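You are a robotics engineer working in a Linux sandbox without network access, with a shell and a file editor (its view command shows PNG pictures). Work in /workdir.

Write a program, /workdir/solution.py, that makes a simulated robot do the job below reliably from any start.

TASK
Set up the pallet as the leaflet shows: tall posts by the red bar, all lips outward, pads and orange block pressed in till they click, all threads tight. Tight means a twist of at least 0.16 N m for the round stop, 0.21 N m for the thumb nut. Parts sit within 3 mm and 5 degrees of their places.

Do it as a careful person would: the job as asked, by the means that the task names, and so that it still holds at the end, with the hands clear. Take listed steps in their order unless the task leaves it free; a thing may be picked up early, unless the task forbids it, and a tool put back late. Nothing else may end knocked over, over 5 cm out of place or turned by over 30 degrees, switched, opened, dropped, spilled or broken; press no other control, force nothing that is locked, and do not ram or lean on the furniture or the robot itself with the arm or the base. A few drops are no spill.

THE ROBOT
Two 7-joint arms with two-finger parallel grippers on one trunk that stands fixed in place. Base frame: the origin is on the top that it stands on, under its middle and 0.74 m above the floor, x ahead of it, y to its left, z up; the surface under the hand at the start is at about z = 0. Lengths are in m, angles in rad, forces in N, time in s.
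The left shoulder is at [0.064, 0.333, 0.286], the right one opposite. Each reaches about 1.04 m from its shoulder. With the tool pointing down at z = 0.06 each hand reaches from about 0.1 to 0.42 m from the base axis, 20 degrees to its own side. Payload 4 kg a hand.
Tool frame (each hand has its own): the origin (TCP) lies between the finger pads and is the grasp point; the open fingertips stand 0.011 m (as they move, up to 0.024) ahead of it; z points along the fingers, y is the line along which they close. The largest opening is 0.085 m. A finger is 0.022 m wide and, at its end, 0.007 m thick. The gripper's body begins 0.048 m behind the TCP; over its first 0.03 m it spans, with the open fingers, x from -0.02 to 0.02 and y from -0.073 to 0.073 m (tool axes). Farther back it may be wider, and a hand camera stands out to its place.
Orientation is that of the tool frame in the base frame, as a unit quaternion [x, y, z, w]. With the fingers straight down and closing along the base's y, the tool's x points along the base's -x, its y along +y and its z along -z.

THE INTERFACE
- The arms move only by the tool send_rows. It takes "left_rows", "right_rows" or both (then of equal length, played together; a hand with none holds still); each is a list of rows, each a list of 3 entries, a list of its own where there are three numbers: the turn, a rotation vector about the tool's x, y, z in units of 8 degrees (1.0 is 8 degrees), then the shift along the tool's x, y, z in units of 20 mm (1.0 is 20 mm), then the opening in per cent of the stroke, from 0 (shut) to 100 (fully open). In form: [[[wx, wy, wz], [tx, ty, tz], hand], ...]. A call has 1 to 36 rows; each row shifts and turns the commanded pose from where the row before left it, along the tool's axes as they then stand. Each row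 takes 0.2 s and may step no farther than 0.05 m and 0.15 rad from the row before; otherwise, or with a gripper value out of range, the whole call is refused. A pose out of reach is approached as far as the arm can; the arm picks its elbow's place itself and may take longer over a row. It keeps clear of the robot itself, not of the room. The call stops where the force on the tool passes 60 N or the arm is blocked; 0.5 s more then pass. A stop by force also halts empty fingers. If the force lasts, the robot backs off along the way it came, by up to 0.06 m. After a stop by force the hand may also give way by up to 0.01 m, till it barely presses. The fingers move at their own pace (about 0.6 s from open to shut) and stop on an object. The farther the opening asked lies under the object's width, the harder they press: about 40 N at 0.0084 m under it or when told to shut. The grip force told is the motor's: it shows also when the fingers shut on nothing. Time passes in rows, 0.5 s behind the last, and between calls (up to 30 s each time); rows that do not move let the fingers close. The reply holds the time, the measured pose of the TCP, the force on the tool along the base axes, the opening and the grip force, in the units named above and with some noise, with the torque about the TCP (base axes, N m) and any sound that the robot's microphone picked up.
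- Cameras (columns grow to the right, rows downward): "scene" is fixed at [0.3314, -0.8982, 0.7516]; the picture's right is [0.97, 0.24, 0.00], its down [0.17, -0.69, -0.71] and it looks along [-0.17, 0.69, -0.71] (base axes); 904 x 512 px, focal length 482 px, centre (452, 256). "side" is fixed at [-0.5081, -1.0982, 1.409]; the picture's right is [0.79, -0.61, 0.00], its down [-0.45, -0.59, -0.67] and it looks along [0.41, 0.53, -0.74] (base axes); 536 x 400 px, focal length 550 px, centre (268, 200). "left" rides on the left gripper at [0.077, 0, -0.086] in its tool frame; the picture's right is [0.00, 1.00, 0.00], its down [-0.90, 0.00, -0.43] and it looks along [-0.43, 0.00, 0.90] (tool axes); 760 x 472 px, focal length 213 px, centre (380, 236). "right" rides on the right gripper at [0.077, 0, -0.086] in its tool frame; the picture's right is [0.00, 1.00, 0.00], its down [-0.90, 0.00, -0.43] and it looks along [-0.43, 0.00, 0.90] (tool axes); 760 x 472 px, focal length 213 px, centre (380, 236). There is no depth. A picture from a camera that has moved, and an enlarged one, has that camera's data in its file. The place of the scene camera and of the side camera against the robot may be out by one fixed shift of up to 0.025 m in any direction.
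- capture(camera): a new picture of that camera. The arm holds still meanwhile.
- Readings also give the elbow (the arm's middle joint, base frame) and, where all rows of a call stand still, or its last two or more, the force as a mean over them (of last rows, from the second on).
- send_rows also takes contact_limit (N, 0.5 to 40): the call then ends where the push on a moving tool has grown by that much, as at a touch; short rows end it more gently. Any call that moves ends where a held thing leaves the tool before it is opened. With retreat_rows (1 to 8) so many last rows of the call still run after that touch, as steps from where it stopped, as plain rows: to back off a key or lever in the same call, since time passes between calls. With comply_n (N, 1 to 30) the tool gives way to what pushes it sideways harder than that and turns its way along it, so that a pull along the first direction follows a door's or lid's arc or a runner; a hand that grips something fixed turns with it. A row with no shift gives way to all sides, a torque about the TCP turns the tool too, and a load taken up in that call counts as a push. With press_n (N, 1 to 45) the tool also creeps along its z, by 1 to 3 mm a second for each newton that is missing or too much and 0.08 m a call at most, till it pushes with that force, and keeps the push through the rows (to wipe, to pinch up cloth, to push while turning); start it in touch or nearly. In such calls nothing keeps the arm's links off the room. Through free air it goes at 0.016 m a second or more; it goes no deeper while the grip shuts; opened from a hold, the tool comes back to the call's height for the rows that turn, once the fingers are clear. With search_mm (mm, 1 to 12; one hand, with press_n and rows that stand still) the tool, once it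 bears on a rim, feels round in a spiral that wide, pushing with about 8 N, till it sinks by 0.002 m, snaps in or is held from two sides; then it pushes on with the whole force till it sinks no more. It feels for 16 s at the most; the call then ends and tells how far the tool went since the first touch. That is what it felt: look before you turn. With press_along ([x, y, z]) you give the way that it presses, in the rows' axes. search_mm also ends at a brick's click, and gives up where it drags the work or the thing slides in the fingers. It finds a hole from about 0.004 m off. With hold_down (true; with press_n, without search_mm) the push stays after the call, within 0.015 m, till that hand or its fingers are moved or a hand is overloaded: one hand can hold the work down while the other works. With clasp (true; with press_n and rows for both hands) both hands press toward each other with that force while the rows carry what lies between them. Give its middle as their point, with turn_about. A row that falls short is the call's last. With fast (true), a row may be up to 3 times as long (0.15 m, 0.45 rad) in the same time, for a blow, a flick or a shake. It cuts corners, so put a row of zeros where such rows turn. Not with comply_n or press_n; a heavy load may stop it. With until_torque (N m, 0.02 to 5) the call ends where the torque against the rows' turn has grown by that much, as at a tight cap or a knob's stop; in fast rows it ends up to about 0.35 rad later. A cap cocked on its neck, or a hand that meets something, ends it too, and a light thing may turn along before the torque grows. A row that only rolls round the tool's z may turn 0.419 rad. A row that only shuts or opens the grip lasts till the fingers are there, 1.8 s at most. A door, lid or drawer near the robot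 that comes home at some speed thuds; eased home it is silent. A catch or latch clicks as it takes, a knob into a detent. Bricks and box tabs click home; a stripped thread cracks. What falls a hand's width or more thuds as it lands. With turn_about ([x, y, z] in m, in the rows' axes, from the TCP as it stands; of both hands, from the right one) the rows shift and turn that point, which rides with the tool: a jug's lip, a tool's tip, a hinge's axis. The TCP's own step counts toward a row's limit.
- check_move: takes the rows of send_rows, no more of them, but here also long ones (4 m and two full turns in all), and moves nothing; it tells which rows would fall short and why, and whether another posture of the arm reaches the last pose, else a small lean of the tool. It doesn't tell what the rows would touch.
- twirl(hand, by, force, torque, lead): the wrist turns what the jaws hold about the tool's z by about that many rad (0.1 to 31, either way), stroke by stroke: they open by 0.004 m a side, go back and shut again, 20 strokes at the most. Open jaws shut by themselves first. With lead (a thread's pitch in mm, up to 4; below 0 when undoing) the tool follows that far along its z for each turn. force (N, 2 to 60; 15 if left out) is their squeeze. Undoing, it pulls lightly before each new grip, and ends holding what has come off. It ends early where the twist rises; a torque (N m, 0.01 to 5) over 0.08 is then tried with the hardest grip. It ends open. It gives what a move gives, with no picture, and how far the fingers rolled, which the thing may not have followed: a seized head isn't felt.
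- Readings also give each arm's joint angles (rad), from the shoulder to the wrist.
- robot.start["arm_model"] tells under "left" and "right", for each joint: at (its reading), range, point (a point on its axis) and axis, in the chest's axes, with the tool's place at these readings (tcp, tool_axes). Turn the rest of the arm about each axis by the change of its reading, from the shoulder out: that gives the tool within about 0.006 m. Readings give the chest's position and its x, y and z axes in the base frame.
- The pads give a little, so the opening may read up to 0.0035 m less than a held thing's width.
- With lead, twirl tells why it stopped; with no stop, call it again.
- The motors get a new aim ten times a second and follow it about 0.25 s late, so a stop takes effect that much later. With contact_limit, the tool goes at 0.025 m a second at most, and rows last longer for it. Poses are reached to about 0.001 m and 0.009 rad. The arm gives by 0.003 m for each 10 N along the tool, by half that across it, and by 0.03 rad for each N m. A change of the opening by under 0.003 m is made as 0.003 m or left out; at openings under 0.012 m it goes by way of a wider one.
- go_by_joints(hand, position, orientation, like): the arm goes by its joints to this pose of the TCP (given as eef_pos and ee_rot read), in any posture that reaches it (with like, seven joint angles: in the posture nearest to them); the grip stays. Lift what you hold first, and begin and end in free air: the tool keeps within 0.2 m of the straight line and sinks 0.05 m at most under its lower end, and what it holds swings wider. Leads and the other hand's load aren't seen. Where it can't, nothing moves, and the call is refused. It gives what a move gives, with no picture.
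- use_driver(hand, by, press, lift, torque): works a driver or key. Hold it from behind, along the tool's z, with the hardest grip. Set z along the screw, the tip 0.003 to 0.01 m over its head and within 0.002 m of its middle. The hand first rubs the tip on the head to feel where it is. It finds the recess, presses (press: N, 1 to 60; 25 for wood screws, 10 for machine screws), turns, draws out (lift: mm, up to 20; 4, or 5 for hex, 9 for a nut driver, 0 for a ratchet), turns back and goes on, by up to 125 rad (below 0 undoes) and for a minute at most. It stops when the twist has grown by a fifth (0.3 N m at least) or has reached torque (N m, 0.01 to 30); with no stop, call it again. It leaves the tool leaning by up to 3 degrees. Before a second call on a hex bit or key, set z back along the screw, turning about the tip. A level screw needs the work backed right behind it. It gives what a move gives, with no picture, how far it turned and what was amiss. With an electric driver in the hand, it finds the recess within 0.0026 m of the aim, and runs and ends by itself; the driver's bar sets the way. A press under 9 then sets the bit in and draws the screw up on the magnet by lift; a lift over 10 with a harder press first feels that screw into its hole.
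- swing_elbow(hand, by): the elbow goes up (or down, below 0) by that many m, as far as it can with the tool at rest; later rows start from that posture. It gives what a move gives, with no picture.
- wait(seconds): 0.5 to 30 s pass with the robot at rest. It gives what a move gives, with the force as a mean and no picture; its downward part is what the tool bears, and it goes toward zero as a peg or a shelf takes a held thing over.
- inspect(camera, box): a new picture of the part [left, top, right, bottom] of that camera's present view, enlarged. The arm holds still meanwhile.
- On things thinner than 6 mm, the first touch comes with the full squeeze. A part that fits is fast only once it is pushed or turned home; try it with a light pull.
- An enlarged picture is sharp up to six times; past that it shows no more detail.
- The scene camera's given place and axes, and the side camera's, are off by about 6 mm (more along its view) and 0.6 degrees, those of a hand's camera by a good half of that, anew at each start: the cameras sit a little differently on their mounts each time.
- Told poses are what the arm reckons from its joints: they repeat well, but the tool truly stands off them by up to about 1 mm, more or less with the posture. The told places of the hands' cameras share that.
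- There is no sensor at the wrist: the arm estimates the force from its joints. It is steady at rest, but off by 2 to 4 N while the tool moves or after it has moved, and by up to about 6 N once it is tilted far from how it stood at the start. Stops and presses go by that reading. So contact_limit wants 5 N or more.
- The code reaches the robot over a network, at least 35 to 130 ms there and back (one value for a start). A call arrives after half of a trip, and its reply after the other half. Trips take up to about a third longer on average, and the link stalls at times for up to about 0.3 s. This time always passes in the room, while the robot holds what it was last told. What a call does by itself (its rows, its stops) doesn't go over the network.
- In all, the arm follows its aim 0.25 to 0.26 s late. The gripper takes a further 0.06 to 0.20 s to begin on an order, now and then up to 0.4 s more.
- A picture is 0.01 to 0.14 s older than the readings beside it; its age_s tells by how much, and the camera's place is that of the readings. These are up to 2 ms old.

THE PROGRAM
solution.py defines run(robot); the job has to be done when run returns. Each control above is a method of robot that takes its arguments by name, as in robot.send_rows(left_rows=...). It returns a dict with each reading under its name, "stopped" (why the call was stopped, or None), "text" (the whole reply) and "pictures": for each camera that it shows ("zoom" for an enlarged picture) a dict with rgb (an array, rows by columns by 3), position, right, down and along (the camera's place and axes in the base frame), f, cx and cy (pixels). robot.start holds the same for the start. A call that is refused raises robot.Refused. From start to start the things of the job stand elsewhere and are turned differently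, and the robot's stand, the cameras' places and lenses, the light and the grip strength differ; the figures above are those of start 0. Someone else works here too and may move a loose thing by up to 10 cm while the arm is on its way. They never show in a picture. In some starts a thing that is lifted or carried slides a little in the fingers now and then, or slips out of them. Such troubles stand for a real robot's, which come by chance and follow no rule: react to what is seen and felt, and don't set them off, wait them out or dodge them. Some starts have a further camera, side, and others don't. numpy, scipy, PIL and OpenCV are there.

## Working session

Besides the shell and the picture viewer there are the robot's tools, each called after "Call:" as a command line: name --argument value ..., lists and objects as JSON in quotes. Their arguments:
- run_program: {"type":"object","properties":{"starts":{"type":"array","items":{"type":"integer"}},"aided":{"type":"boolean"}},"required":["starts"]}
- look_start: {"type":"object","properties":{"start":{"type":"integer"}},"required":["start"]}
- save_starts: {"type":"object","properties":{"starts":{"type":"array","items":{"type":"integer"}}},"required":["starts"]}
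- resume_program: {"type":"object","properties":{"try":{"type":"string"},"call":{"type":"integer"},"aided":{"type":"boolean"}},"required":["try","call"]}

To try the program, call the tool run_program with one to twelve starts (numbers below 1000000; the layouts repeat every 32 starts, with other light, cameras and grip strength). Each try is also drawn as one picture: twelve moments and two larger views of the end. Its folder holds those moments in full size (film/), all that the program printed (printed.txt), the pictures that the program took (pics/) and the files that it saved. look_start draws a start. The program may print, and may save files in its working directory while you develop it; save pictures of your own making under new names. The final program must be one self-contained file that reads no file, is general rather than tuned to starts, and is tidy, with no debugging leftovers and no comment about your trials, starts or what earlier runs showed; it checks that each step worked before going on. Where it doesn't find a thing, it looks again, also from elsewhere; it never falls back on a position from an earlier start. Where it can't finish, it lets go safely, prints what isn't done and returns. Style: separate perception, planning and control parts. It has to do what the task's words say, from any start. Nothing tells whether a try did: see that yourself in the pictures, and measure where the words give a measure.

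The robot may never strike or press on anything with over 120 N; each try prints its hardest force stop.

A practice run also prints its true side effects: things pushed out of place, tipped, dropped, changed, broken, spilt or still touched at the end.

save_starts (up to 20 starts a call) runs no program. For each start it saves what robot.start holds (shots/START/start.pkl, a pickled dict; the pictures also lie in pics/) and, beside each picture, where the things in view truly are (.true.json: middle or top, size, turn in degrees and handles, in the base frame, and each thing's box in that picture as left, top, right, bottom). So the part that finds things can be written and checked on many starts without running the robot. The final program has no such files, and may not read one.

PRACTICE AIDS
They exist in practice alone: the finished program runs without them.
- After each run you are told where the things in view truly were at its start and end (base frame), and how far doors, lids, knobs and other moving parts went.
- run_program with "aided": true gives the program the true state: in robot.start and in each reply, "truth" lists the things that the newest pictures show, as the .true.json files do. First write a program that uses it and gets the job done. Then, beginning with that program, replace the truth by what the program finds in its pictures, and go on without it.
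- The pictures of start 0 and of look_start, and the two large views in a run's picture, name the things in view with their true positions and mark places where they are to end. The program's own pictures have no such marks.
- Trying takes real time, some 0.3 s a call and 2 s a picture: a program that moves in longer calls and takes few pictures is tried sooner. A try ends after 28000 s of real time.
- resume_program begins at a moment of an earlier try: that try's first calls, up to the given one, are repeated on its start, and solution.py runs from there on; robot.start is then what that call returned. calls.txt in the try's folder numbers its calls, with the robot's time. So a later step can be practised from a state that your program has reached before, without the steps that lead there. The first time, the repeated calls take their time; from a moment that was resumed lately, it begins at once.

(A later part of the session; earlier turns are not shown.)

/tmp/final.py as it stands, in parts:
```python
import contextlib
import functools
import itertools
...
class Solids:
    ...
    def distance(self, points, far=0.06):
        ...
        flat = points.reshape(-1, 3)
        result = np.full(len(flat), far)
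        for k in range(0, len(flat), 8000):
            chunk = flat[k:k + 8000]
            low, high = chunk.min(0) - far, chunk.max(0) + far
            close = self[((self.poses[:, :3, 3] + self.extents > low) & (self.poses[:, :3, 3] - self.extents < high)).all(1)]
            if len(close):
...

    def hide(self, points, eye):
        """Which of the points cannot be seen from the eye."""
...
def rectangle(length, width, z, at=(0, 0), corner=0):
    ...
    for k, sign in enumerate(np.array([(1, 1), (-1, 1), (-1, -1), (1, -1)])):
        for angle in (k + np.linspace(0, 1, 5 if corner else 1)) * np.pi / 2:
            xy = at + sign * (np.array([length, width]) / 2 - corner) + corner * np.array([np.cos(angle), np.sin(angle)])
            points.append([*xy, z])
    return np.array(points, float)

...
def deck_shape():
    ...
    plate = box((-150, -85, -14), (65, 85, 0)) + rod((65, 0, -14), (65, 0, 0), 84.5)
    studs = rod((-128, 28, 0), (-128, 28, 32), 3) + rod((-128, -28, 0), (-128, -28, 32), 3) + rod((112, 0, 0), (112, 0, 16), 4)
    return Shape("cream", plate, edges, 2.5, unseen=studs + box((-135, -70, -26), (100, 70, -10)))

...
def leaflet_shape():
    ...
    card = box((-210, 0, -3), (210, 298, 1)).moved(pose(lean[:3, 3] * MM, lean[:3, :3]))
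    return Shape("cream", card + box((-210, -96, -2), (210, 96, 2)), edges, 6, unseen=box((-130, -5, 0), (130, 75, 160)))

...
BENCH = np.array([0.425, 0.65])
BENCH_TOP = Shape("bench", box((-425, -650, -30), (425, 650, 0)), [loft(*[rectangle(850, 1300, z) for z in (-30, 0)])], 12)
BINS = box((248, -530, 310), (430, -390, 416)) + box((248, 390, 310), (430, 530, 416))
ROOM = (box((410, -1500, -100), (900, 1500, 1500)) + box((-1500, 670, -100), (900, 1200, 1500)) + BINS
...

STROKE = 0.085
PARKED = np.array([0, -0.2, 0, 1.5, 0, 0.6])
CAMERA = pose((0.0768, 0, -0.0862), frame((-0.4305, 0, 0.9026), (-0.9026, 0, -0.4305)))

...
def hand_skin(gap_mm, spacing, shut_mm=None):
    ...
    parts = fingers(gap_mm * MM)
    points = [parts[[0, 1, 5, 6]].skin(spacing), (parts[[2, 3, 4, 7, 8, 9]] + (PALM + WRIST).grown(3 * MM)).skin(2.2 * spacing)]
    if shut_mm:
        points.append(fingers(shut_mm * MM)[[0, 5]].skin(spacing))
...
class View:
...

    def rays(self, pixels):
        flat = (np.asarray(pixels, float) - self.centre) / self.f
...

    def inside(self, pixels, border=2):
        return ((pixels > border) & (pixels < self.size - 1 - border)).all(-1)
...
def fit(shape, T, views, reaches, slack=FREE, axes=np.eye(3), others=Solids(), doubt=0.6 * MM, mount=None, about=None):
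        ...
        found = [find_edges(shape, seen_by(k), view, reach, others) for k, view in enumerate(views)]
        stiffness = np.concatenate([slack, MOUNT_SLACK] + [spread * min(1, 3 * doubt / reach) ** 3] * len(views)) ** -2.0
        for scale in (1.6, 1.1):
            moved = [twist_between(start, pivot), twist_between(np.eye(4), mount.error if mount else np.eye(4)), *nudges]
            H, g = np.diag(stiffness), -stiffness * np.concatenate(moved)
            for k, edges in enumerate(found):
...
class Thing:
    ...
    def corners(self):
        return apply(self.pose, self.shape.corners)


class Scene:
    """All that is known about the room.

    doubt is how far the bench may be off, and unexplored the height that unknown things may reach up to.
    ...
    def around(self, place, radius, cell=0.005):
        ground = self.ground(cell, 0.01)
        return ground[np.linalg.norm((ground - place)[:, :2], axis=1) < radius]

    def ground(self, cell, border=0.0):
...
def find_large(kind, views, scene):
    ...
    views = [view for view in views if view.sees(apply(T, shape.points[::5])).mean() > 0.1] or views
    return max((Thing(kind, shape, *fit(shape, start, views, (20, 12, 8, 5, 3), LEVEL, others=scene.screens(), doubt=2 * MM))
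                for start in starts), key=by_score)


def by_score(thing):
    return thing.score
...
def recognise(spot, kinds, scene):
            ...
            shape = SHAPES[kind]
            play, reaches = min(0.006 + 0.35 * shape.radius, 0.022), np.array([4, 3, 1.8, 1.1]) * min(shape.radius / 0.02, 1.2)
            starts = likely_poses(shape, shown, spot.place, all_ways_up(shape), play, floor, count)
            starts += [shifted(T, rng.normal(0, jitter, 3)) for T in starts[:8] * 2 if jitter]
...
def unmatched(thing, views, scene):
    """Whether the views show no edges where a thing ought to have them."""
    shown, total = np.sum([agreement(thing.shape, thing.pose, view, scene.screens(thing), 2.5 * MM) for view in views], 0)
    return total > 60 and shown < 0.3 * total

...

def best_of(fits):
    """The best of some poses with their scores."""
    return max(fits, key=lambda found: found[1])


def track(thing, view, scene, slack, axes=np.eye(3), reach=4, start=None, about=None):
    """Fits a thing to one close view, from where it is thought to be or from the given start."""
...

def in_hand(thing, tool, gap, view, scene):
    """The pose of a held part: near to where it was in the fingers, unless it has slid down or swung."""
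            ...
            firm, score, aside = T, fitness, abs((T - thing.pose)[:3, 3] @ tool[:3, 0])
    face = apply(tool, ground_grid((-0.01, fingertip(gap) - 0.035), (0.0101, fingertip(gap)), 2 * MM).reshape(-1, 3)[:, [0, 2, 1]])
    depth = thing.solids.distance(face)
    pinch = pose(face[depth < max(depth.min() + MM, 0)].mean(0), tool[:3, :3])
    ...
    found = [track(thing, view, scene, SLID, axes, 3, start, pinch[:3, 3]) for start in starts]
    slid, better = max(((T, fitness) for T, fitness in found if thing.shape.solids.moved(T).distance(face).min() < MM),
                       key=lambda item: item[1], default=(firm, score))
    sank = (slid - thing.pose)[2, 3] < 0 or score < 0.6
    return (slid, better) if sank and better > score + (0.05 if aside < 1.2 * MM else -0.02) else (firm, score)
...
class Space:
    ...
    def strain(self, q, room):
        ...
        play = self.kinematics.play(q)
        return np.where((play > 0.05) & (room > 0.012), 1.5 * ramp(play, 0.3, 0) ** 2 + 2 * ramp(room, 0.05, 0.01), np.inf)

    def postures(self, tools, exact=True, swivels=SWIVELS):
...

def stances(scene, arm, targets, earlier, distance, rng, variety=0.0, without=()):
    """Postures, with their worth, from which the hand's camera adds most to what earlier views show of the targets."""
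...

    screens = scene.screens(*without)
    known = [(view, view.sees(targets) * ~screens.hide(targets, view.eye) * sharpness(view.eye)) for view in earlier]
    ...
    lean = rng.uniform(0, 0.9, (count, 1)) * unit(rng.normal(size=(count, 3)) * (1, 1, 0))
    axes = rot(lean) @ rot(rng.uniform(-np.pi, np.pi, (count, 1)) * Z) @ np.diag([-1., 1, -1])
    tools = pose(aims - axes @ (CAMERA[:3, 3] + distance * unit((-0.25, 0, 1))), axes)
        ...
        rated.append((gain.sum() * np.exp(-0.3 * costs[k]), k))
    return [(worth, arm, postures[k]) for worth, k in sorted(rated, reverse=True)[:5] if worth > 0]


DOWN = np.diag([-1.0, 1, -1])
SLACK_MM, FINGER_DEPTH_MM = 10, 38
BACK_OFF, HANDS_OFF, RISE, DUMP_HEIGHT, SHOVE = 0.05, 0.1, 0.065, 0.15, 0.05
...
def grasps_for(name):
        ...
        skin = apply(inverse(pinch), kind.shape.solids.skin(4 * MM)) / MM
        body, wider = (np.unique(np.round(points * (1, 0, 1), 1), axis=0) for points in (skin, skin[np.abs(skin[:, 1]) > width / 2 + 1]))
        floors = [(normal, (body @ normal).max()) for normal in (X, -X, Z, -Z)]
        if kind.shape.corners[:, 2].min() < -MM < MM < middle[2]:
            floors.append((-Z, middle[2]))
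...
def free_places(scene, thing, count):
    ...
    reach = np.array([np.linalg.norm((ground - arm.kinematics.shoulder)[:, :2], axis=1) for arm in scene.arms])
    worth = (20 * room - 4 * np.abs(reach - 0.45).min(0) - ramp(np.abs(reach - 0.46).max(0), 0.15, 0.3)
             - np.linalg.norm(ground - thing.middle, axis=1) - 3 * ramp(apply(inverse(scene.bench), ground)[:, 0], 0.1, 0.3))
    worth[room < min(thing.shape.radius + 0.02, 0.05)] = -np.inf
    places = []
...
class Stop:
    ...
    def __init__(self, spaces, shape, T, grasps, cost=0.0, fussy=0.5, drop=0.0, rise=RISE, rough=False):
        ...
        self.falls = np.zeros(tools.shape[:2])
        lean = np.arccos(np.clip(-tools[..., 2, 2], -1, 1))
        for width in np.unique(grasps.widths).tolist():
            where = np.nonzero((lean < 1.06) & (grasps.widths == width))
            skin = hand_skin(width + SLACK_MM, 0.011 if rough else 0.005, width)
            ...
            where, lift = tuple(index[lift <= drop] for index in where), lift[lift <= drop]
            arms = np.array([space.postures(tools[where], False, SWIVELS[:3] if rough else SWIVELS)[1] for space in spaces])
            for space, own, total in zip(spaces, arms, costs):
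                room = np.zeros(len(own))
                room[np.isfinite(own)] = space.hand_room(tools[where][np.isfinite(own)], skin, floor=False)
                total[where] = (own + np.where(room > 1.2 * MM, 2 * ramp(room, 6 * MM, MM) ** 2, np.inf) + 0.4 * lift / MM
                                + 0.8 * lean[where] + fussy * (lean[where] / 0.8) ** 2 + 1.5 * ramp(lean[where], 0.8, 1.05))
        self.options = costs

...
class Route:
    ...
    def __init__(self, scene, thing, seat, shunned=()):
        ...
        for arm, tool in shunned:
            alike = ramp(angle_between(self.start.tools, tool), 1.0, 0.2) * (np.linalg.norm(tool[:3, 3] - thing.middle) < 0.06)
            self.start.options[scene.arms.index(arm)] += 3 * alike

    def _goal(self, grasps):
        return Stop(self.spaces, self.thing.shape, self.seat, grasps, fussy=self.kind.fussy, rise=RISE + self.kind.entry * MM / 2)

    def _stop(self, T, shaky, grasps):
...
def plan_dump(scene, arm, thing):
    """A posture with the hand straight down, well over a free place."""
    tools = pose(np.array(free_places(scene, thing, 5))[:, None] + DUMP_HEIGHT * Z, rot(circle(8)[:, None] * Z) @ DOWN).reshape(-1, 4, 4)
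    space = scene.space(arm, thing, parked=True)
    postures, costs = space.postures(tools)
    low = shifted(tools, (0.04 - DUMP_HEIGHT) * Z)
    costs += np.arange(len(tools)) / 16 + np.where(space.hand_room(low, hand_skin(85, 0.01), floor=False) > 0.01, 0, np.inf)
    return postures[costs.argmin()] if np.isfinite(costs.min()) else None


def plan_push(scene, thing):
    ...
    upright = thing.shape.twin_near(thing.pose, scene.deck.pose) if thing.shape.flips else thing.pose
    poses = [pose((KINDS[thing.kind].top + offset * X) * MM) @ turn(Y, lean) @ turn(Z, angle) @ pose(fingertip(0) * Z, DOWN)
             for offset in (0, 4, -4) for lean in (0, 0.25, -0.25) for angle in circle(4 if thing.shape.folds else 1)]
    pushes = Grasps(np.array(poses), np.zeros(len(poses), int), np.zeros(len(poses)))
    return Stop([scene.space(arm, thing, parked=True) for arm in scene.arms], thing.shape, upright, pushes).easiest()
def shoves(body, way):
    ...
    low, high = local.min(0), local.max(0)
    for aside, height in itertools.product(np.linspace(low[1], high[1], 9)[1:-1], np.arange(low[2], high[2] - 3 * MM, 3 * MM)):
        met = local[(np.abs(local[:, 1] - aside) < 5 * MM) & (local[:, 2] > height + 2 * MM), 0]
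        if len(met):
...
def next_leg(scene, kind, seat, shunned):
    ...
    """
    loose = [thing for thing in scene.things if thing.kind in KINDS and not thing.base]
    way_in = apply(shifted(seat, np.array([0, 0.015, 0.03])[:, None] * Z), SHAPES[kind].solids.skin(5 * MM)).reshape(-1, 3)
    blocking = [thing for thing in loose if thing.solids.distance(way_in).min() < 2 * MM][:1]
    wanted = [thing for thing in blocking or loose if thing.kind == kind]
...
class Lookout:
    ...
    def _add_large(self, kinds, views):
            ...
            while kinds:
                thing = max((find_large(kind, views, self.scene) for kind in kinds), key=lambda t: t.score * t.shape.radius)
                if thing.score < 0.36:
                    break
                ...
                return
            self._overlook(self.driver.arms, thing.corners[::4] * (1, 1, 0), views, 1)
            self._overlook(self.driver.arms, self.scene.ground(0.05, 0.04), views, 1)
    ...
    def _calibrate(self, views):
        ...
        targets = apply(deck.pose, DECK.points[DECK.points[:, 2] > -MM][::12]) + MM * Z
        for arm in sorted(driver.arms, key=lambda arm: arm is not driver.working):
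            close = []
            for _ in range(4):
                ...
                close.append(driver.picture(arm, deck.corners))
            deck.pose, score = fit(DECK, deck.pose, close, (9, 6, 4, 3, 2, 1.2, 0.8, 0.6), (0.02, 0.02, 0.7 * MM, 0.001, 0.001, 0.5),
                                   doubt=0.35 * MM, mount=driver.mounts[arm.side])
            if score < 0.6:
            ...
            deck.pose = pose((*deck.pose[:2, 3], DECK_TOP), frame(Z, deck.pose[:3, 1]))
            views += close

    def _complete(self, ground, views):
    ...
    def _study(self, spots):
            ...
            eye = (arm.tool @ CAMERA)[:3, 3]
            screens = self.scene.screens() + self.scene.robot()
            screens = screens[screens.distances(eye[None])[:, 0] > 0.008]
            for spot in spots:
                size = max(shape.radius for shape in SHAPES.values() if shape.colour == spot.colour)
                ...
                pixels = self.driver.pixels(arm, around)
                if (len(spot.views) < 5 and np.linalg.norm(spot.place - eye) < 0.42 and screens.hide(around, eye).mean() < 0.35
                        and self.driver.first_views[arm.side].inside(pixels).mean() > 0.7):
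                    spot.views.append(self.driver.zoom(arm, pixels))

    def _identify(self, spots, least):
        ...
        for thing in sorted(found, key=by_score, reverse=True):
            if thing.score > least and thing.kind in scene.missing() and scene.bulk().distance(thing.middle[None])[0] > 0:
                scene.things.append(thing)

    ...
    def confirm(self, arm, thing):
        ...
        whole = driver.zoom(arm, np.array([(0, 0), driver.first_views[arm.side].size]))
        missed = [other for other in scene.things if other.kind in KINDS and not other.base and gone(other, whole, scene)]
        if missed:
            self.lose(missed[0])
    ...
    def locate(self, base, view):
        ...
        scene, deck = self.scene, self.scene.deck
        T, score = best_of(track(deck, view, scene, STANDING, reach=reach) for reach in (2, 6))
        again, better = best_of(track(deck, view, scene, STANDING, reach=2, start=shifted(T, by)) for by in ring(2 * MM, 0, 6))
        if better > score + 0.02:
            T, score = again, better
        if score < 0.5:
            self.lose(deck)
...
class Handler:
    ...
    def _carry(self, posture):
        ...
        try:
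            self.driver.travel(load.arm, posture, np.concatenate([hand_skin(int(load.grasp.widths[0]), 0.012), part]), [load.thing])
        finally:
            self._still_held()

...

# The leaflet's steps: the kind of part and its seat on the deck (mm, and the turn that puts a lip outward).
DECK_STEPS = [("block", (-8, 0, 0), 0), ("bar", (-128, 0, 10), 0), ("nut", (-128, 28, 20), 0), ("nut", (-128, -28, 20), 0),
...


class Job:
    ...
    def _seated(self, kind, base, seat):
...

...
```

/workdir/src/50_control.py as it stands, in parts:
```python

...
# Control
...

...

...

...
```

```bash
cd /workdir && export PYTHONPATH=$PYTHONPATH:tools OMP_NUM_THREADS=1 && python3 - <<'E'
from ed import *
sub('00_base.py','import contextlib\n','''"""Sets up the pallet as the leaflet shows.

Perception fits edge models of the bench, the deck, the trays and the parts to the hands' pictures.
Planning finds a grasp and a free way for each part, setting it down or handing it over where it has to be turned.
Control moves the arms, seats each part by feel, and checks every step before the next one.

Lengths are in m unless they are marked as mm. Poses are 4 x 4 matrices in the base frame.
"""
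import contextlib
''')
sub('00_base.py','''        result = np.full(len(flat), far)
''','''        result, middles = np.full(len(flat), far), self.poses[:, :3, 3]
''')
sub('00_base.py','self[((self.poses[:, :3, 3] + self.extents > low) & (self.poses[:, :3, 3] - self.extents < high)).all(1)]','self[((middles + self.extents > low) & (middles - self.extents < high)).all(1)]')
sub('00_base.py','''        for angle in (k + np.linspace(0, 1, 5 if corner else 1)) * np.pi / 2:
            xy = at + sign * (np.array([length, width]) / 2 - corner) + corner * np.array([np.cos(angle), np.sin(angle)])
            points.append([*xy, z])
''','''        x, y = at + sign * (np.array([length, width]) / 2 - corner)
        for angle in (k + np.linspace(0, 1, 5 if corner else 1)) * np.pi / 2:
            points.append([x + corner * np.cos(angle), y + corner * np.sin(angle), z])
''')
sub('11_parts.py','''    studs = rod((-128, 28, 0), (-128, 28, 32), 3) + rod((-128, -28, 0), (-128, -28, 32), 3) + rod((112, 0, 0), (112, 0, 16), 4)
''','''    studs = joined(rod((-128, y, 0), (-128, y, 32), 3) for y in (28, -28)) + rod((112, 0, 0), (112, 0, 16), 4)
''')
sub('11_parts.py','''    return Shape("cream", card + box((-210, -96, -2), (210, 96, 2)), edges, 6, unseen=box((-130, -5, 0), (130, 75, 160)))''','''    foot, prop = box((-210, -96, -2), (210, 96, 2)), box((-130, -5, 0), (130, 75, 160))
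    return Shape("cream", card + foot, edges, 6, unseen=prop)''')
sub('11_parts.py','''(425, 650, 0)), [loft(*[rectangle(850''','''(425, 650, 0)),
                  [loft(*[rectangle(850''')
sub('21_body.py','''    points = [parts[[0, 1, 5, 6]].skin(spacing), (parts[[2, 3, 4, 7, 8, 9]] + (PALM + WRIST).grown(3 * MM)).skin(2.2 * spacing)]
''','''    pads, rest = parts[[0, 1, 5, 6]], parts[[2, 3, 4, 7, 8, 9]] + (PALM + WRIST).grown(3 * MM)
    points = [pads.skin(spacing), rest.skin(2.2 * spacing)]
''')
block('30_view.py','    def rays(self','    def inside(self','')
sub('30_view.py','''        stiffness = np.concatenate([slack, MOUNT_SLACK] + [spread * min(1, 3 * doubt / reach) ** 3] * len(views)) ** -2.0
''','''        view_slack = spread * min(1, 3 * doubt / reach) ** 3
        stiffness = np.concatenate([slack, MOUNT_SLACK] + [view_slack] * len(views)) ** -2.0
''')
sub('30_view.py','''            moved = [twist_between(start, pivot), twist_between(np.eye(4), mount.error if mount else np.eye(4)), *nudges]
''','''            corrected = twist_between(np.eye(4), mount.error) if mount else np.zeros(6)
            moved = [twist_between(start, pivot), corrected, *nudges]
''')
sub('33_find.py','''    return max((Thing(kind, shape, *fit(shape, start, views, (20, 12, 8, 5, 3), LEVEL, others=scene.screens(), doubt=2 * MM))
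                for start in starts), key=by_score)
''','''    fits = [fit(shape, start, views, (20, 12, 8, 5, 3), LEVEL, others=scene.screens(), doubt=2 * MM) for start in starts]
    return Thing(kind, shape, *best_of(fits))
'''.replace('fits = [fit(shape, start, views, (20, 12, 8, 5, 3), LEVEL, others=scene.screens(), doubt=2 * MM) for start in starts]','fits = [fit(shape, T, views, (20, 12, 8, 5, 3), LEVEL, others=scene.screens(), doubt=2 * MM) for T in starts]'))
sub('33_find.py','''def best_of(fits):
    """The best of some poses with their scores."""
    return max(fits, key=lambda found: found[1])


''','')
sub('33_find.py','def by_score(thing):','''def best_of(fits):
    """The best of some poses with their scores."""
    return max(fits, key=lambda found: found[1])


def by_score(thing):''')
sub('33_find.py','''            play, reaches = min(0.006 + 0.35 * shape.radius, 0.022), np.array([4, 3, 1.8, 1.1]) * min(shape.radius / 0.02, 1.2)
''','''            play = min(0.006 + 0.35 * shape.radius, 0.022)
            reaches = np.array([4, 3, 1.8, 1.1]) * min(shape.radius / 0.02, 1.2)
''')
sub('33_find.py','''    shown, total = np.sum([agreement(thing.shape, thing.pose, view, scene.screens(thing), 2.5 * MM) for view in views], 0)
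''','''    others = scene.screens(thing)
    shown, total = np.sum([agreement(thing.shape, thing.pose, view, others, 2.5 * MM) for view in views], 0)
''')
sub('33_find.py','''    face = apply(tool, ground_grid((-0.01, fingertip(gap) - 0.035), (0.0101, fingertip(gap)), 2 * MM).reshape(-1, 3)[:, [0, 2, 1]])
''','''    face = ground_grid((-0.01, fingertip(gap) - 0.035), (0.0101, fingertip(gap)), 2 * MM)
    face = apply(tool, face.reshape(-1, 3)[:, [0, 2, 1]])
''')
sub('33_find.py','''    slid, better = max(((T, fitness) for T, fitness in found if thing.shape.solids.moved(T).distance(face).min() < MM),
                       key=lambda item: item[1], default=(firm, score))
''','''    found = [(T, fitness) for T, fitness in found if thing.shape.solids.moved(T).distance(face).min() < MM]
    slid, better = best_of(found or [(firm, score)])
''')
sub('40_space.py','''        return np.where((play > 0.05) & (room > 0.012), 1.5 * ramp(play, 0.3, 0) ** 2 + 2 * ramp(room, 0.05, 0.01), np.inf)
''','''        cost = 1.5 * ramp(play, 0.3, 0) ** 2 + 2 * ramp(room, 0.05, 0.01)
        return np.where((play > 0.05) & (room > 0.012), cost, np.inf)
''')
sub('41_stance.py',', variety=0.0, without=()):',', variety=0.0):')
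sub('41_stance.py','scene.screens(*without)','scene.screens()')
sub('41_stance.py','np.diag([-1., 1, -1])','DOWN')
sub('42_grasp.py','DOWN = np.diag([-1.0, 1, -1])\n','')
sub('21_body.py','STROKE = 0.085\n','STROKE = 0.085\nDOWN = np.diag([-1.0, 1, -1])\n')
sub('42_grasp.py','''        body, wider = (np.unique(np.round(points * (1, 0, 1), 1), axis=0) for points in (skin, skin[np.abs(skin[:, 1]) > width / 2 + 1]))
''','''        body, wider = (np.unique(np.round(points * (1, 0, 1), 1), axis=0)
                       for points in (skin, skin[np.abs(skin[:, 1]) > width / 2 + 1]))
''')
sub('42_grasp.py','''    worth = (20 * room - 4 * np.abs(reach - 0.45).min(0) - ramp(np.abs(reach - 0.46).max(0), 0.15, 0.3)
             - np.linalg.norm(ground - thing.middle, axis=1) - 3 * ramp(apply(inverse(scene.bench), ground)[:, 0], 0.1, 0.3))
''','''    far_back = ramp(apply(inverse(scene.bench), ground)[:, 0], 0.1, 0.3)
    worth = (20 * room - 4 * np.abs(reach - 0.45).min(0) - ramp(np.abs(reach - 0.46).max(0), 0.15, 0.3)
             - np.linalg.norm(ground - thing.middle, axis=1) - 3 * far_back)
''')
sub('42_grasp.py','''        lean = np.arccos(np.clip(-tools[..., 2, 2], -1, 1))
''','''        lean = np.arccos(np.clip(-tools[..., 2, 2], -1, 1))
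        awkward = 0.8 * lean + fussy * (lean / 0.8) ** 2 + 1.5 * ramp(lean, 0.8, 1.05)
''')
sub('42_grasp.py','''            arms = np.array([space.postures(tools[where], False, SWIVELS[:3] if rough else SWIVELS)[1] for space in spaces])
            for space, own, total in zip(spaces, arms, costs):
''','''            for space, total in zip(spaces, costs):
                _, own = space.postures(tools[where], False, SWIVELS[:3] if rough else SWIVELS)
''')
sub('42_grasp.py','''                total[where] = (own + np.where(room > 1.2 * MM, 2 * ramp(room, 6 * MM, MM) ** 2, np.inf) + 0.4 * lift / MM
                                + 0.8 * lean[where] + fussy * (lean[where] / 0.8) ** 2 + 1.5 * ramp(lean[where], 0.8, 1.05))
''','''                cramped = np.where(room > 1.2 * MM, 2 * ramp(room, 6 * MM, MM) ** 2, np.inf)
                total[where] = own + cramped + 0.4 * lift / MM + awkward[where]
''')
sub('42_grasp.py','''            alike = ramp(angle_between(self.start.tools, tool), 1.0, 0.2) * (np.linalg.norm(tool[:3, 3] - thing.middle) < 0.06)
            self.start.options[scene.arms.index(arm)] += 3 * alike
''','''            if np.linalg.norm(tool[:3, 3] - thing.middle) < 0.06:
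                self.start.options[scene.arms.index(arm)] += 3 * ramp(angle_between(self.start.tools, tool), 1.0, 0.2)
''')
sub('42_grasp.py','''        return Stop(self.spaces, self.thing.shape, self.seat, grasps, fussy=self.kind.fussy, rise=RISE + self.kind.entry * MM / 2)
''','''        rise = RISE + self.kind.entry * MM / 2
        return Stop(self.spaces, self.thing.shape, self.seat, grasps, fussy=self.kind.fussy, rise=rise)
''')
sub('42_grasp.py','''    tools = pose(np.array(free_places(scene, thing, 5))[:, None] + DUMP_HEIGHT * Z, rot(circle(8)[:, None] * Z) @ DOWN).reshape(-1, 4, 4)
''','''    places = np.reshape(free_places(scene, thing, 5), (-1, 1, 3))
    tools = pose(places + DUMP_HEIGHT * Z, rot(circle(8)[:, None] * Z) @ DOWN).reshape(-1, 4, 4)
''')
sub('42_grasp.py','''    low = shifted(tools, (0.04 - DUMP_HEIGHT) * Z)
    costs += np.arange(len(tools)) / 16 + np.where(space.hand_room(low, hand_skin(85, 0.01), floor=False) > 0.01, 0, np.inf)
    return postures[costs.argmin()] if np.isfinite(costs.min()) else None
''','''    room = space.hand_room(shifted(tools, (0.04 - DUMP_HEIGHT) * Z), hand_skin(85, 0.01), floor=False)
    costs += np.arange(len(tools)) / 16 + np.where(room > 0.01, 0, np.inf)
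    return postures[costs.argmin()] if np.isfinite(costs).any() else None
''')
sub('42_grasp.py','''    poses = [pose((KINDS[thing.kind].top + offset * X) * MM) @ turn(Y, lean) @ turn(Z, angle) @ pose(fingertip(0) * Z, DOWN)
             for offset in (0, 4, -4) for lean in (0, 0.25, -0.25) for angle in circle(4 if thing.shape.folds else 1)]
''','''    top, tip = KINDS[thing.kind].top, pose(fingertip(0) * Z, DOWN)
    poses = [pose((top + offset * X) * MM) @ turn(Y, lean) @ turn(Z, angle) @ tip
             for offset in (0, 4, -4) for lean in (0, 0.25, -0.25) for angle in circle(4 if thing.shape.folds else 1)]
''')
sub('42_grasp.py','''    for aside, height in itertools.product(np.linspace(low[1], high[1], 9)[1:-1], np.arange(low[2], high[2] - 3 * MM, 3 * MM)):
''','''    asides, heights = np.linspace(low[1], high[1], 9)[1:-1], np.arange(low[2], high[2] - 3 * MM, 3 * MM)
    for aside, height in itertools.product(asides, heights):
''')
sub('42_grasp.py','''    way_in = apply(shifted(seat, np.array([0, 0.015, 0.03])[:, None] * Z), SHAPES[kind].solids.skin(5 * MM)).reshape(-1, 3)
''','''    seated = SHAPES[kind].solids.moved(seat).skin(5 * MM)
    way_in = np.concatenate([seated + height * Z for height in (0, 0.015, 0.03)])
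''')
sub('50_control.py','''        self.arms = [Arm(side, Kinematics(start["arm_model"][side], np.array(start["chest position"]))) for side in SIDES]
''','''        self.arms = [Arm(side, Kinematics(start["arm_model"][side], start["chest position"])) for side in SIDES]
''')
sub('50_control.py','''        screens = self.scene.robot()
        return View(picture, self.mounts[camera], screens[screens.distances(np.array([picture["position"]]))[:, 0] > 0.008])
''','''        return View(picture, self.mounts[camera], self.scene.robot().clear_of(picture["position"]))
''')
sub('00_base.py','''    def hide(self''','''    def clear_of(self, eye):
        """The solids that a camera is not itself a part of."""
        return self[self.distances(np.array([eye]))[:, 0] > 0.008]

    def hide(self''')
sub('51_survey.py','''            screens = self.scene.screens() + self.scene.robot()
            screens = screens[screens.distances(eye[None])[:, 0] > 0.008]
''','''            screens = (self.scene.screens() + self.scene.robot()).clear_of(eye)
''')
sub('50_control.py','''        return [(Rotation.from_matrix(step[:3, :3]).as_rotvec() / np.radians(8)).tolist(), (step[:3, 3] / 0.02).tolist(),
                float(np.clip(100 * self.asked[arm] / STROKE, 0, 100))]
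''','''        twist, opening = twist_between(np.eye(4), step), np.clip(100 * self.asked[arm] / STROKE, 0, 100)
        return [(twist[3:] / ROW_TURN).tolist(), (twist[:3] / ROW_SHIFT).tolist(), float(opening)]
''')
sub('50_control.py','class Trouble(Exception):','''ROW_TURN, ROW_SHIFT, ROW_TIME, MOST_ROWS = np.radians(8), 0.02, 0.2, 36


class Trouble(Exception):''')
sub('50_control.py','/ (0.2 * speed), angle_between','/ (ROW_TIME * speed), angle_between')
sub('50_control.py','''len(rows), 36):
            stopped = self._read(self.robot.send_rows(**{f"{arm.side}_rows": rows[k:k + 36]}, **options))''','''len(rows), MOST_ROWS):
            stopped = self._read(self.robot.send_rows(**{f"{arm.side}_rows": rows[k:k + MOST_ROWS]}, **options))''')
sub('50_control.py','''        stopped = self.send(arm, [self.row(arm)] * rows, press_n=force, press_along=(-arm.tool[2, :3]).tolist(), **options)
''','''        down = (-arm.tool[2, :3]).tolist()
        stopped = self.send(arm, [self.row(arm)] * rows, press_n=force, press_along=down, **options)
''')
sub('50_control.py','''        choices = [choice for arm in arms for choice in stances(self.scene, arm, targets, earlier, distance, self.rng, **options)]
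        for _, arm, posture in sorted(choices, key=lambda choice: -choice[0] * (1.6 if choice[1] is self.working else 1)):
''','''        choices = [(worth * (1.6 if arm is self.working else 1), arm, posture) for arm in arms
                   for worth, posture in stances(self.scene, arm, targets, earlier, distance, self.rng, **options)]
        for _, arm, posture in sorted(choices, key=lambda choice: -choice[0]):
''')
sub('41_stance.py','(worth, arm, postures[k]) for','(worth, postures[k]) for')
sub('51_survey.py','''                thing = max((find_large(kind, views, self.scene) for kind in kinds), key=lambda t: t.score * t.shape.radius)
''','''                found = [find_large(kind, views, self.scene) for kind in kinds]
                thing = max(found, key=lambda thing: thing.score * thing.shape.radius)
''')
sub('51_survey.py','''            deck.pose, score = fit(DECK, deck.pose, close, (9, 6, 4, 3, 2, 1.2, 0.8, 0.6), (0.02, 0.02, 0.7 * MM, 0.001, 0.001, 0.5),
''','''            deck.pose, score = fit(DECK, deck.pose, close, (9, 6, 4, 3, 2, 1.2, 0.8, 0.6), slack,
''')
sub('51_survey.py','''        for arm in sorted(driver.arms, key=lambda arm: arm is not driver.working):
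''','''        slack = (0.02, 0.02, 0.7 * MM, 0.001, 0.001, 0.5)
        for arm in sorted(driver.arms, key=lambda arm: arm is not driver.working):
''')
sub('51_survey.py','            views += close\n','            views.extend(close)\n')
sub('51_survey.py','''                if (len(spot.views) < 5 and np.linalg.norm(spot.place - eye) < 0.42 and screens.hide(around, eye).mean() < 0.35
                        and self.driver.first_views[arm.side].inside(pixels).mean() > 0.7):
''','''                near, clear = np.linalg.norm(spot.place - eye) < 0.42, screens.hide(around, eye).mean() < 0.35
                framed = self.driver.first_views[arm.side].inside(pixels).mean() > 0.7
                if len(spot.views) < 5 and near and clear and framed:
''')
sub('51_survey.py','''            if thing.score > least and thing.kind in scene.missing() and scene.bulk().distance(thing.middle[None])[0] > 0:
''','''            is_new = scene.bulk().distance(thing.middle[None])[0] > 0
            if thing.score > least and thing.kind in scene.missing() and is_new:
''')
sub('51_survey.py','''        missed = [other for other in scene.things if other.kind in KINDS and not other.base and gone(other, whole, scene)]
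''','''        missed = [other for other in scene.loose() if gone(other, whole, scene)]
''')
sub('32_scene.py','''    @property
    def deck(self):''','''    def loose(self):
        return [thing for thing in self.things if thing.kind in KINDS and not thing.base]

    @property
    def deck(self):''')
sub('42_grasp.py','loose = [thing for thing in scene.things if thing.kind in KINDS and not thing.base]','loose = scene.loose()')
sub('51_survey.py','''        T, score = best_of(track(deck, view, scene, STANDING, reach=reach) for reach in (2, 6))
        again, better = best_of(track(deck, view, scene, STANDING, reach=2, start=shifted(T, by)) for by in ring(2 * MM, 0, 6))
        if better > score + 0.02:
            T, score = again, better
''','''        T, score = track_deck(view, scene)
''')
sub('33_find.py','def in_hand(','''def track_deck(view, scene):
    """The deck's pose in a close view. The fit is also tried from all round, lest it take one edge for another."""
    T, score = best_of(track(scene.deck, view, scene, STANDING, reach=reach) for reach in (2, 6))
    starts = shifted(T, ring(2 * MM, 0, 6))
    other, better = best_of(track(scene.deck, view, scene, STANDING, reach=2, start=start) for start in starts)
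    return (other, better) if better > score + 0.02 else (T, score)


def in_hand(''')
sub('52_handle.py','''        try:
            self.driver.travel(load.arm, posture, np.concatenate([hand_skin(int(load.grasp.widths[0]), 0.012), part]), [load.thing])
''','''        points = np.concatenate([hand_skin(int(load.grasp.widths[0]), 0.012), part])
        try:
            self.driver.travel(load.arm, posture, points, [load.thing])
''')
block('53_job.py','DECK_STEPS = [','PAD_SEATS =','''DECK_STEPS = [("block", (-8, 0, 0), 0),
              ("bar", (-128, 0, 10), 0),
              ("nut", (-128, 28, 20), 0), ("nut", (-128, -28, 20), 0),
              ("stop", (112, 0, 0), 0),
              ("tall post", (-68, 56, 0), 0), ("tall post", (-68, -56, 0), np.pi),
              ("short post", (52, 56, 0), 0), ("short post", (52, -56, 0), np.pi)]
''')
sub('53_job.py',"# The leaflet's steps","""# =============================================================================
# The job
# =============================================================================

# The leaflet's steps""")
sub('53_job.py','''        return [thing for thing, (away, turned) in offsets.items() if away < (KINDS[kind].sunk + 4) * MM and turned < 0.15]
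''','''        play = (KINDS[kind].sunk + 4) * MM
        return [thing for thing, (away, turned) in offsets.items() if away < play and turned < 0.15]
''')
E
python3 tools/final.py /tmp/final.py; awk 'length>120 {print FILENAME":"FNR": "$0}' /tmp/final.py; grep -n "Stop\b" /tmp/final.py | wc -l
```

```text
2653 lines
used once: ['run', '__len__', '__add__']
unused in distances {'values'}
debug words: []
long lines: 0
6
```

```bash
cd /workdir && export PYTHONPATH=$PYTHONPATH:tools OMP_NUM_THREADS=1 && python3 - <<'E'
from ed import *
import re
f='/workdir/src/42_grasp.py'; s=open(f).read()
s=re.sub(r'\bStop\b','Station',s); s=re.sub(r'\bstops\b','stations',s); s=re.sub(r'\b_stop\b','_station',s); s=re.sub(r'\bstop\b','station',s)
open(f,'w').write(s)
sub('32_scene.py','''        return ground[np.linalg.norm((ground - place)[:, :2], axis=1) < radius]
''','''        away = np.linalg.norm((ground - place)[:, :2], axis=1)
        return ground[away < away.min() + radius]
''')
sub('32_scene.py','''        return apply(self.pose, self.shape.corners)
''','''        return apply(self.pose, self.shape.corners)

    @property
    def outline(self):
        return apply(self.pose, self.shape.points[::len(self.shape.points) // 100 + 1])
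''')
sub('51_survey.py','thing.corners[::4] * (1, 1, 0)','thing.outline',2)
sub('50_control.py','''    @property
    def clicked(self):''','''    def _order(self, control, **arguments):
        """Calls one of the robot's controls, and tells why it was stopped, if it was."""
        try:
            return self._read(getattr(self.robot, control)(**arguments))
        except self.robot.Refused as refusal:
            raise Trouble(f"{control} was refused: {refusal}") from None

    @property
    def clicked(self):''')
sub('50_control.py','self._read(self.robot.wait(seconds=0.5))','self._order("wait", seconds=0.5)')
sub('50_control.py','self._read(self.robot.send_rows(**{f"{arm.side}_rows": rows[k:k + MOST_ROWS]}, **options))','self._order("send_rows", **{f"{arm.side}_rows": rows[k:k + MOST_ROWS]}, **options)')
sub('50_control.py','self._read(self.robot.twirl(hand=arm.side, **options))','self._order("twirl", hand=arm.side, **options)')
sub('50_control.py','''            stopped = self._read(self.robot.go_by_joints(
                hand=arm.side, position=places[-1].tolist(), like=goal.tolist(),
                orientation=Rotation.from_matrix(tools[-1, :3, :3]).as_quat().tolist()))
        except self.robot.Refused:
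            log("refused", ''','''            stopped = self._order("go_by_joints", hand=arm.side, position=places[-1].tolist(), like=goal.tolist(),
                                  orientation=Rotation.from_matrix(tools[-1, :3, :3]).as_quat().tolist())
        except Trouble as trouble:
            log("refused", str(trouble)[25:200], ''')
sub('53_job.py','''        except (Trouble, robot.Refused) as trouble:
            print(f"Stopped: {trouble}.")
''','''        except Exception as trouble:
            log(traceback.format_exc())
            print(f"Stopped: {trouble}.")
''')
E
python3 tools/final.py /tmp/final.py; awk 'length>120 {print FILENAME":"FNR": "$0}' /tmp/final.py; grep -n -i "station" src/42_grasp.py | cut -c1-150
```

```text
2664 lines
used once: ['__add__', '__len__', 'run']
unused in distances {'values'}
debug words: []
long lines: 1
/tmp/final.py:1714:         costs = [station.costs + value for station, value in zip(self.stations, self.values)] + [end.costs for end in self.ends]
107:class Station:
188:    """A station in the air: held by its stem, the part goes over into a grasp of the other hand that suits the goal."""
237:        self.places, self.stations, self.values, self.next = free_places(scene, thing, 12), [], np.zeros(0), None
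242:        self.start = Station(self.spaces, thing.shape, thing.pose, self.grasps, drop=0.4 * MM)
249:        return Station(self.spaces, self.thing.shape, self.seat, grasps, fussy=self.kind.fussy, rise=rise)
251:    def _station(self, T, shaky, grasps):
253:        return Station(self.spaces, self.thing.shape, T, grasps, shaky + REGRASP, drop=drop, rough=True)
257:        self.stations += [self._station(T, shaky, self.grasps) for place in self.places[:count]
260:        self.values = np.array([np.inf if self.ends else station.cost for station in self.stations])
263:            self.values = np.array([station.cost + (station.costs_to_take + onward).min() for station in self.stations])
266:        """For each station and each end: the cost of bringing the part there with each arm and grasp, and on."""
267:        costs = [station.costs + value for station, value in zip(self.stations, self.values)] + [end.costs for end in self.ends]
279:                pick, self.next = self.start.reach(arm, grasp), (self.stations + self.ends)[k]
281:                    log("plan", pick.arm.side, eul(self.next.pose) if self.next in self.stations else type(self.next).__name__, "cost", totals.min
293:            for count in (0 if self.stations else 3, 9):
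295:                costs = [min(value, 99) + station.costs[index].min() - 99 * (station is self.next)
296:                         for station, value in zip(self.stations, self.values)]
298:                    yield self._station(self.stations[k].pose, self.stations[k].cost - REGRASP, held), False
300:        for station, is_seat in choices():
301:            while np.isfinite(station.costs[index, 0]):
302:                reach = station.reach(index, 0)
349:    return Station([scene.space(arm, thing, parked=True) for arm in scene.arms], thing.shape, upright, pushes).easiest()
381:            reach = Station(spaces, None, np.eye(4), starts).easiest()
```

```bash
cd /workdir && export PYTHONPATH=$PYTHONPATH:tools OMP_NUM_THREADS=1 && python3 - <<'E'
from ed import *
sub('42_grasp.py','''        costs = [station.costs + value for station, value in zip(self.stations, self.values)] + [end.costs for end in self.ends]
        return np.reshape(costs, ''','''        costs = [station.costs + value for station, value in zip(self.stations, self.values)]
        return np.reshape(costs + [end.costs for end in self.ends], ''')
E
python3 tools/final.py /tmp/final.py; python3 /tmp/t1.py 2>&1 | tail -3; python3 tools/build.py exp/dbg.py,exp/full.py
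```

```text
2664 lines
used once: ['run', '__len__', '__add__']
unused in distances {'values'}
debug words: []
long lines: 0
    st=Stop(spaces, None, np.eye(4), starts); n3=np.isfinite(st.costs).sum()
       ^^^^
NameError: name 'Stop' is not defined
2732 lines
```

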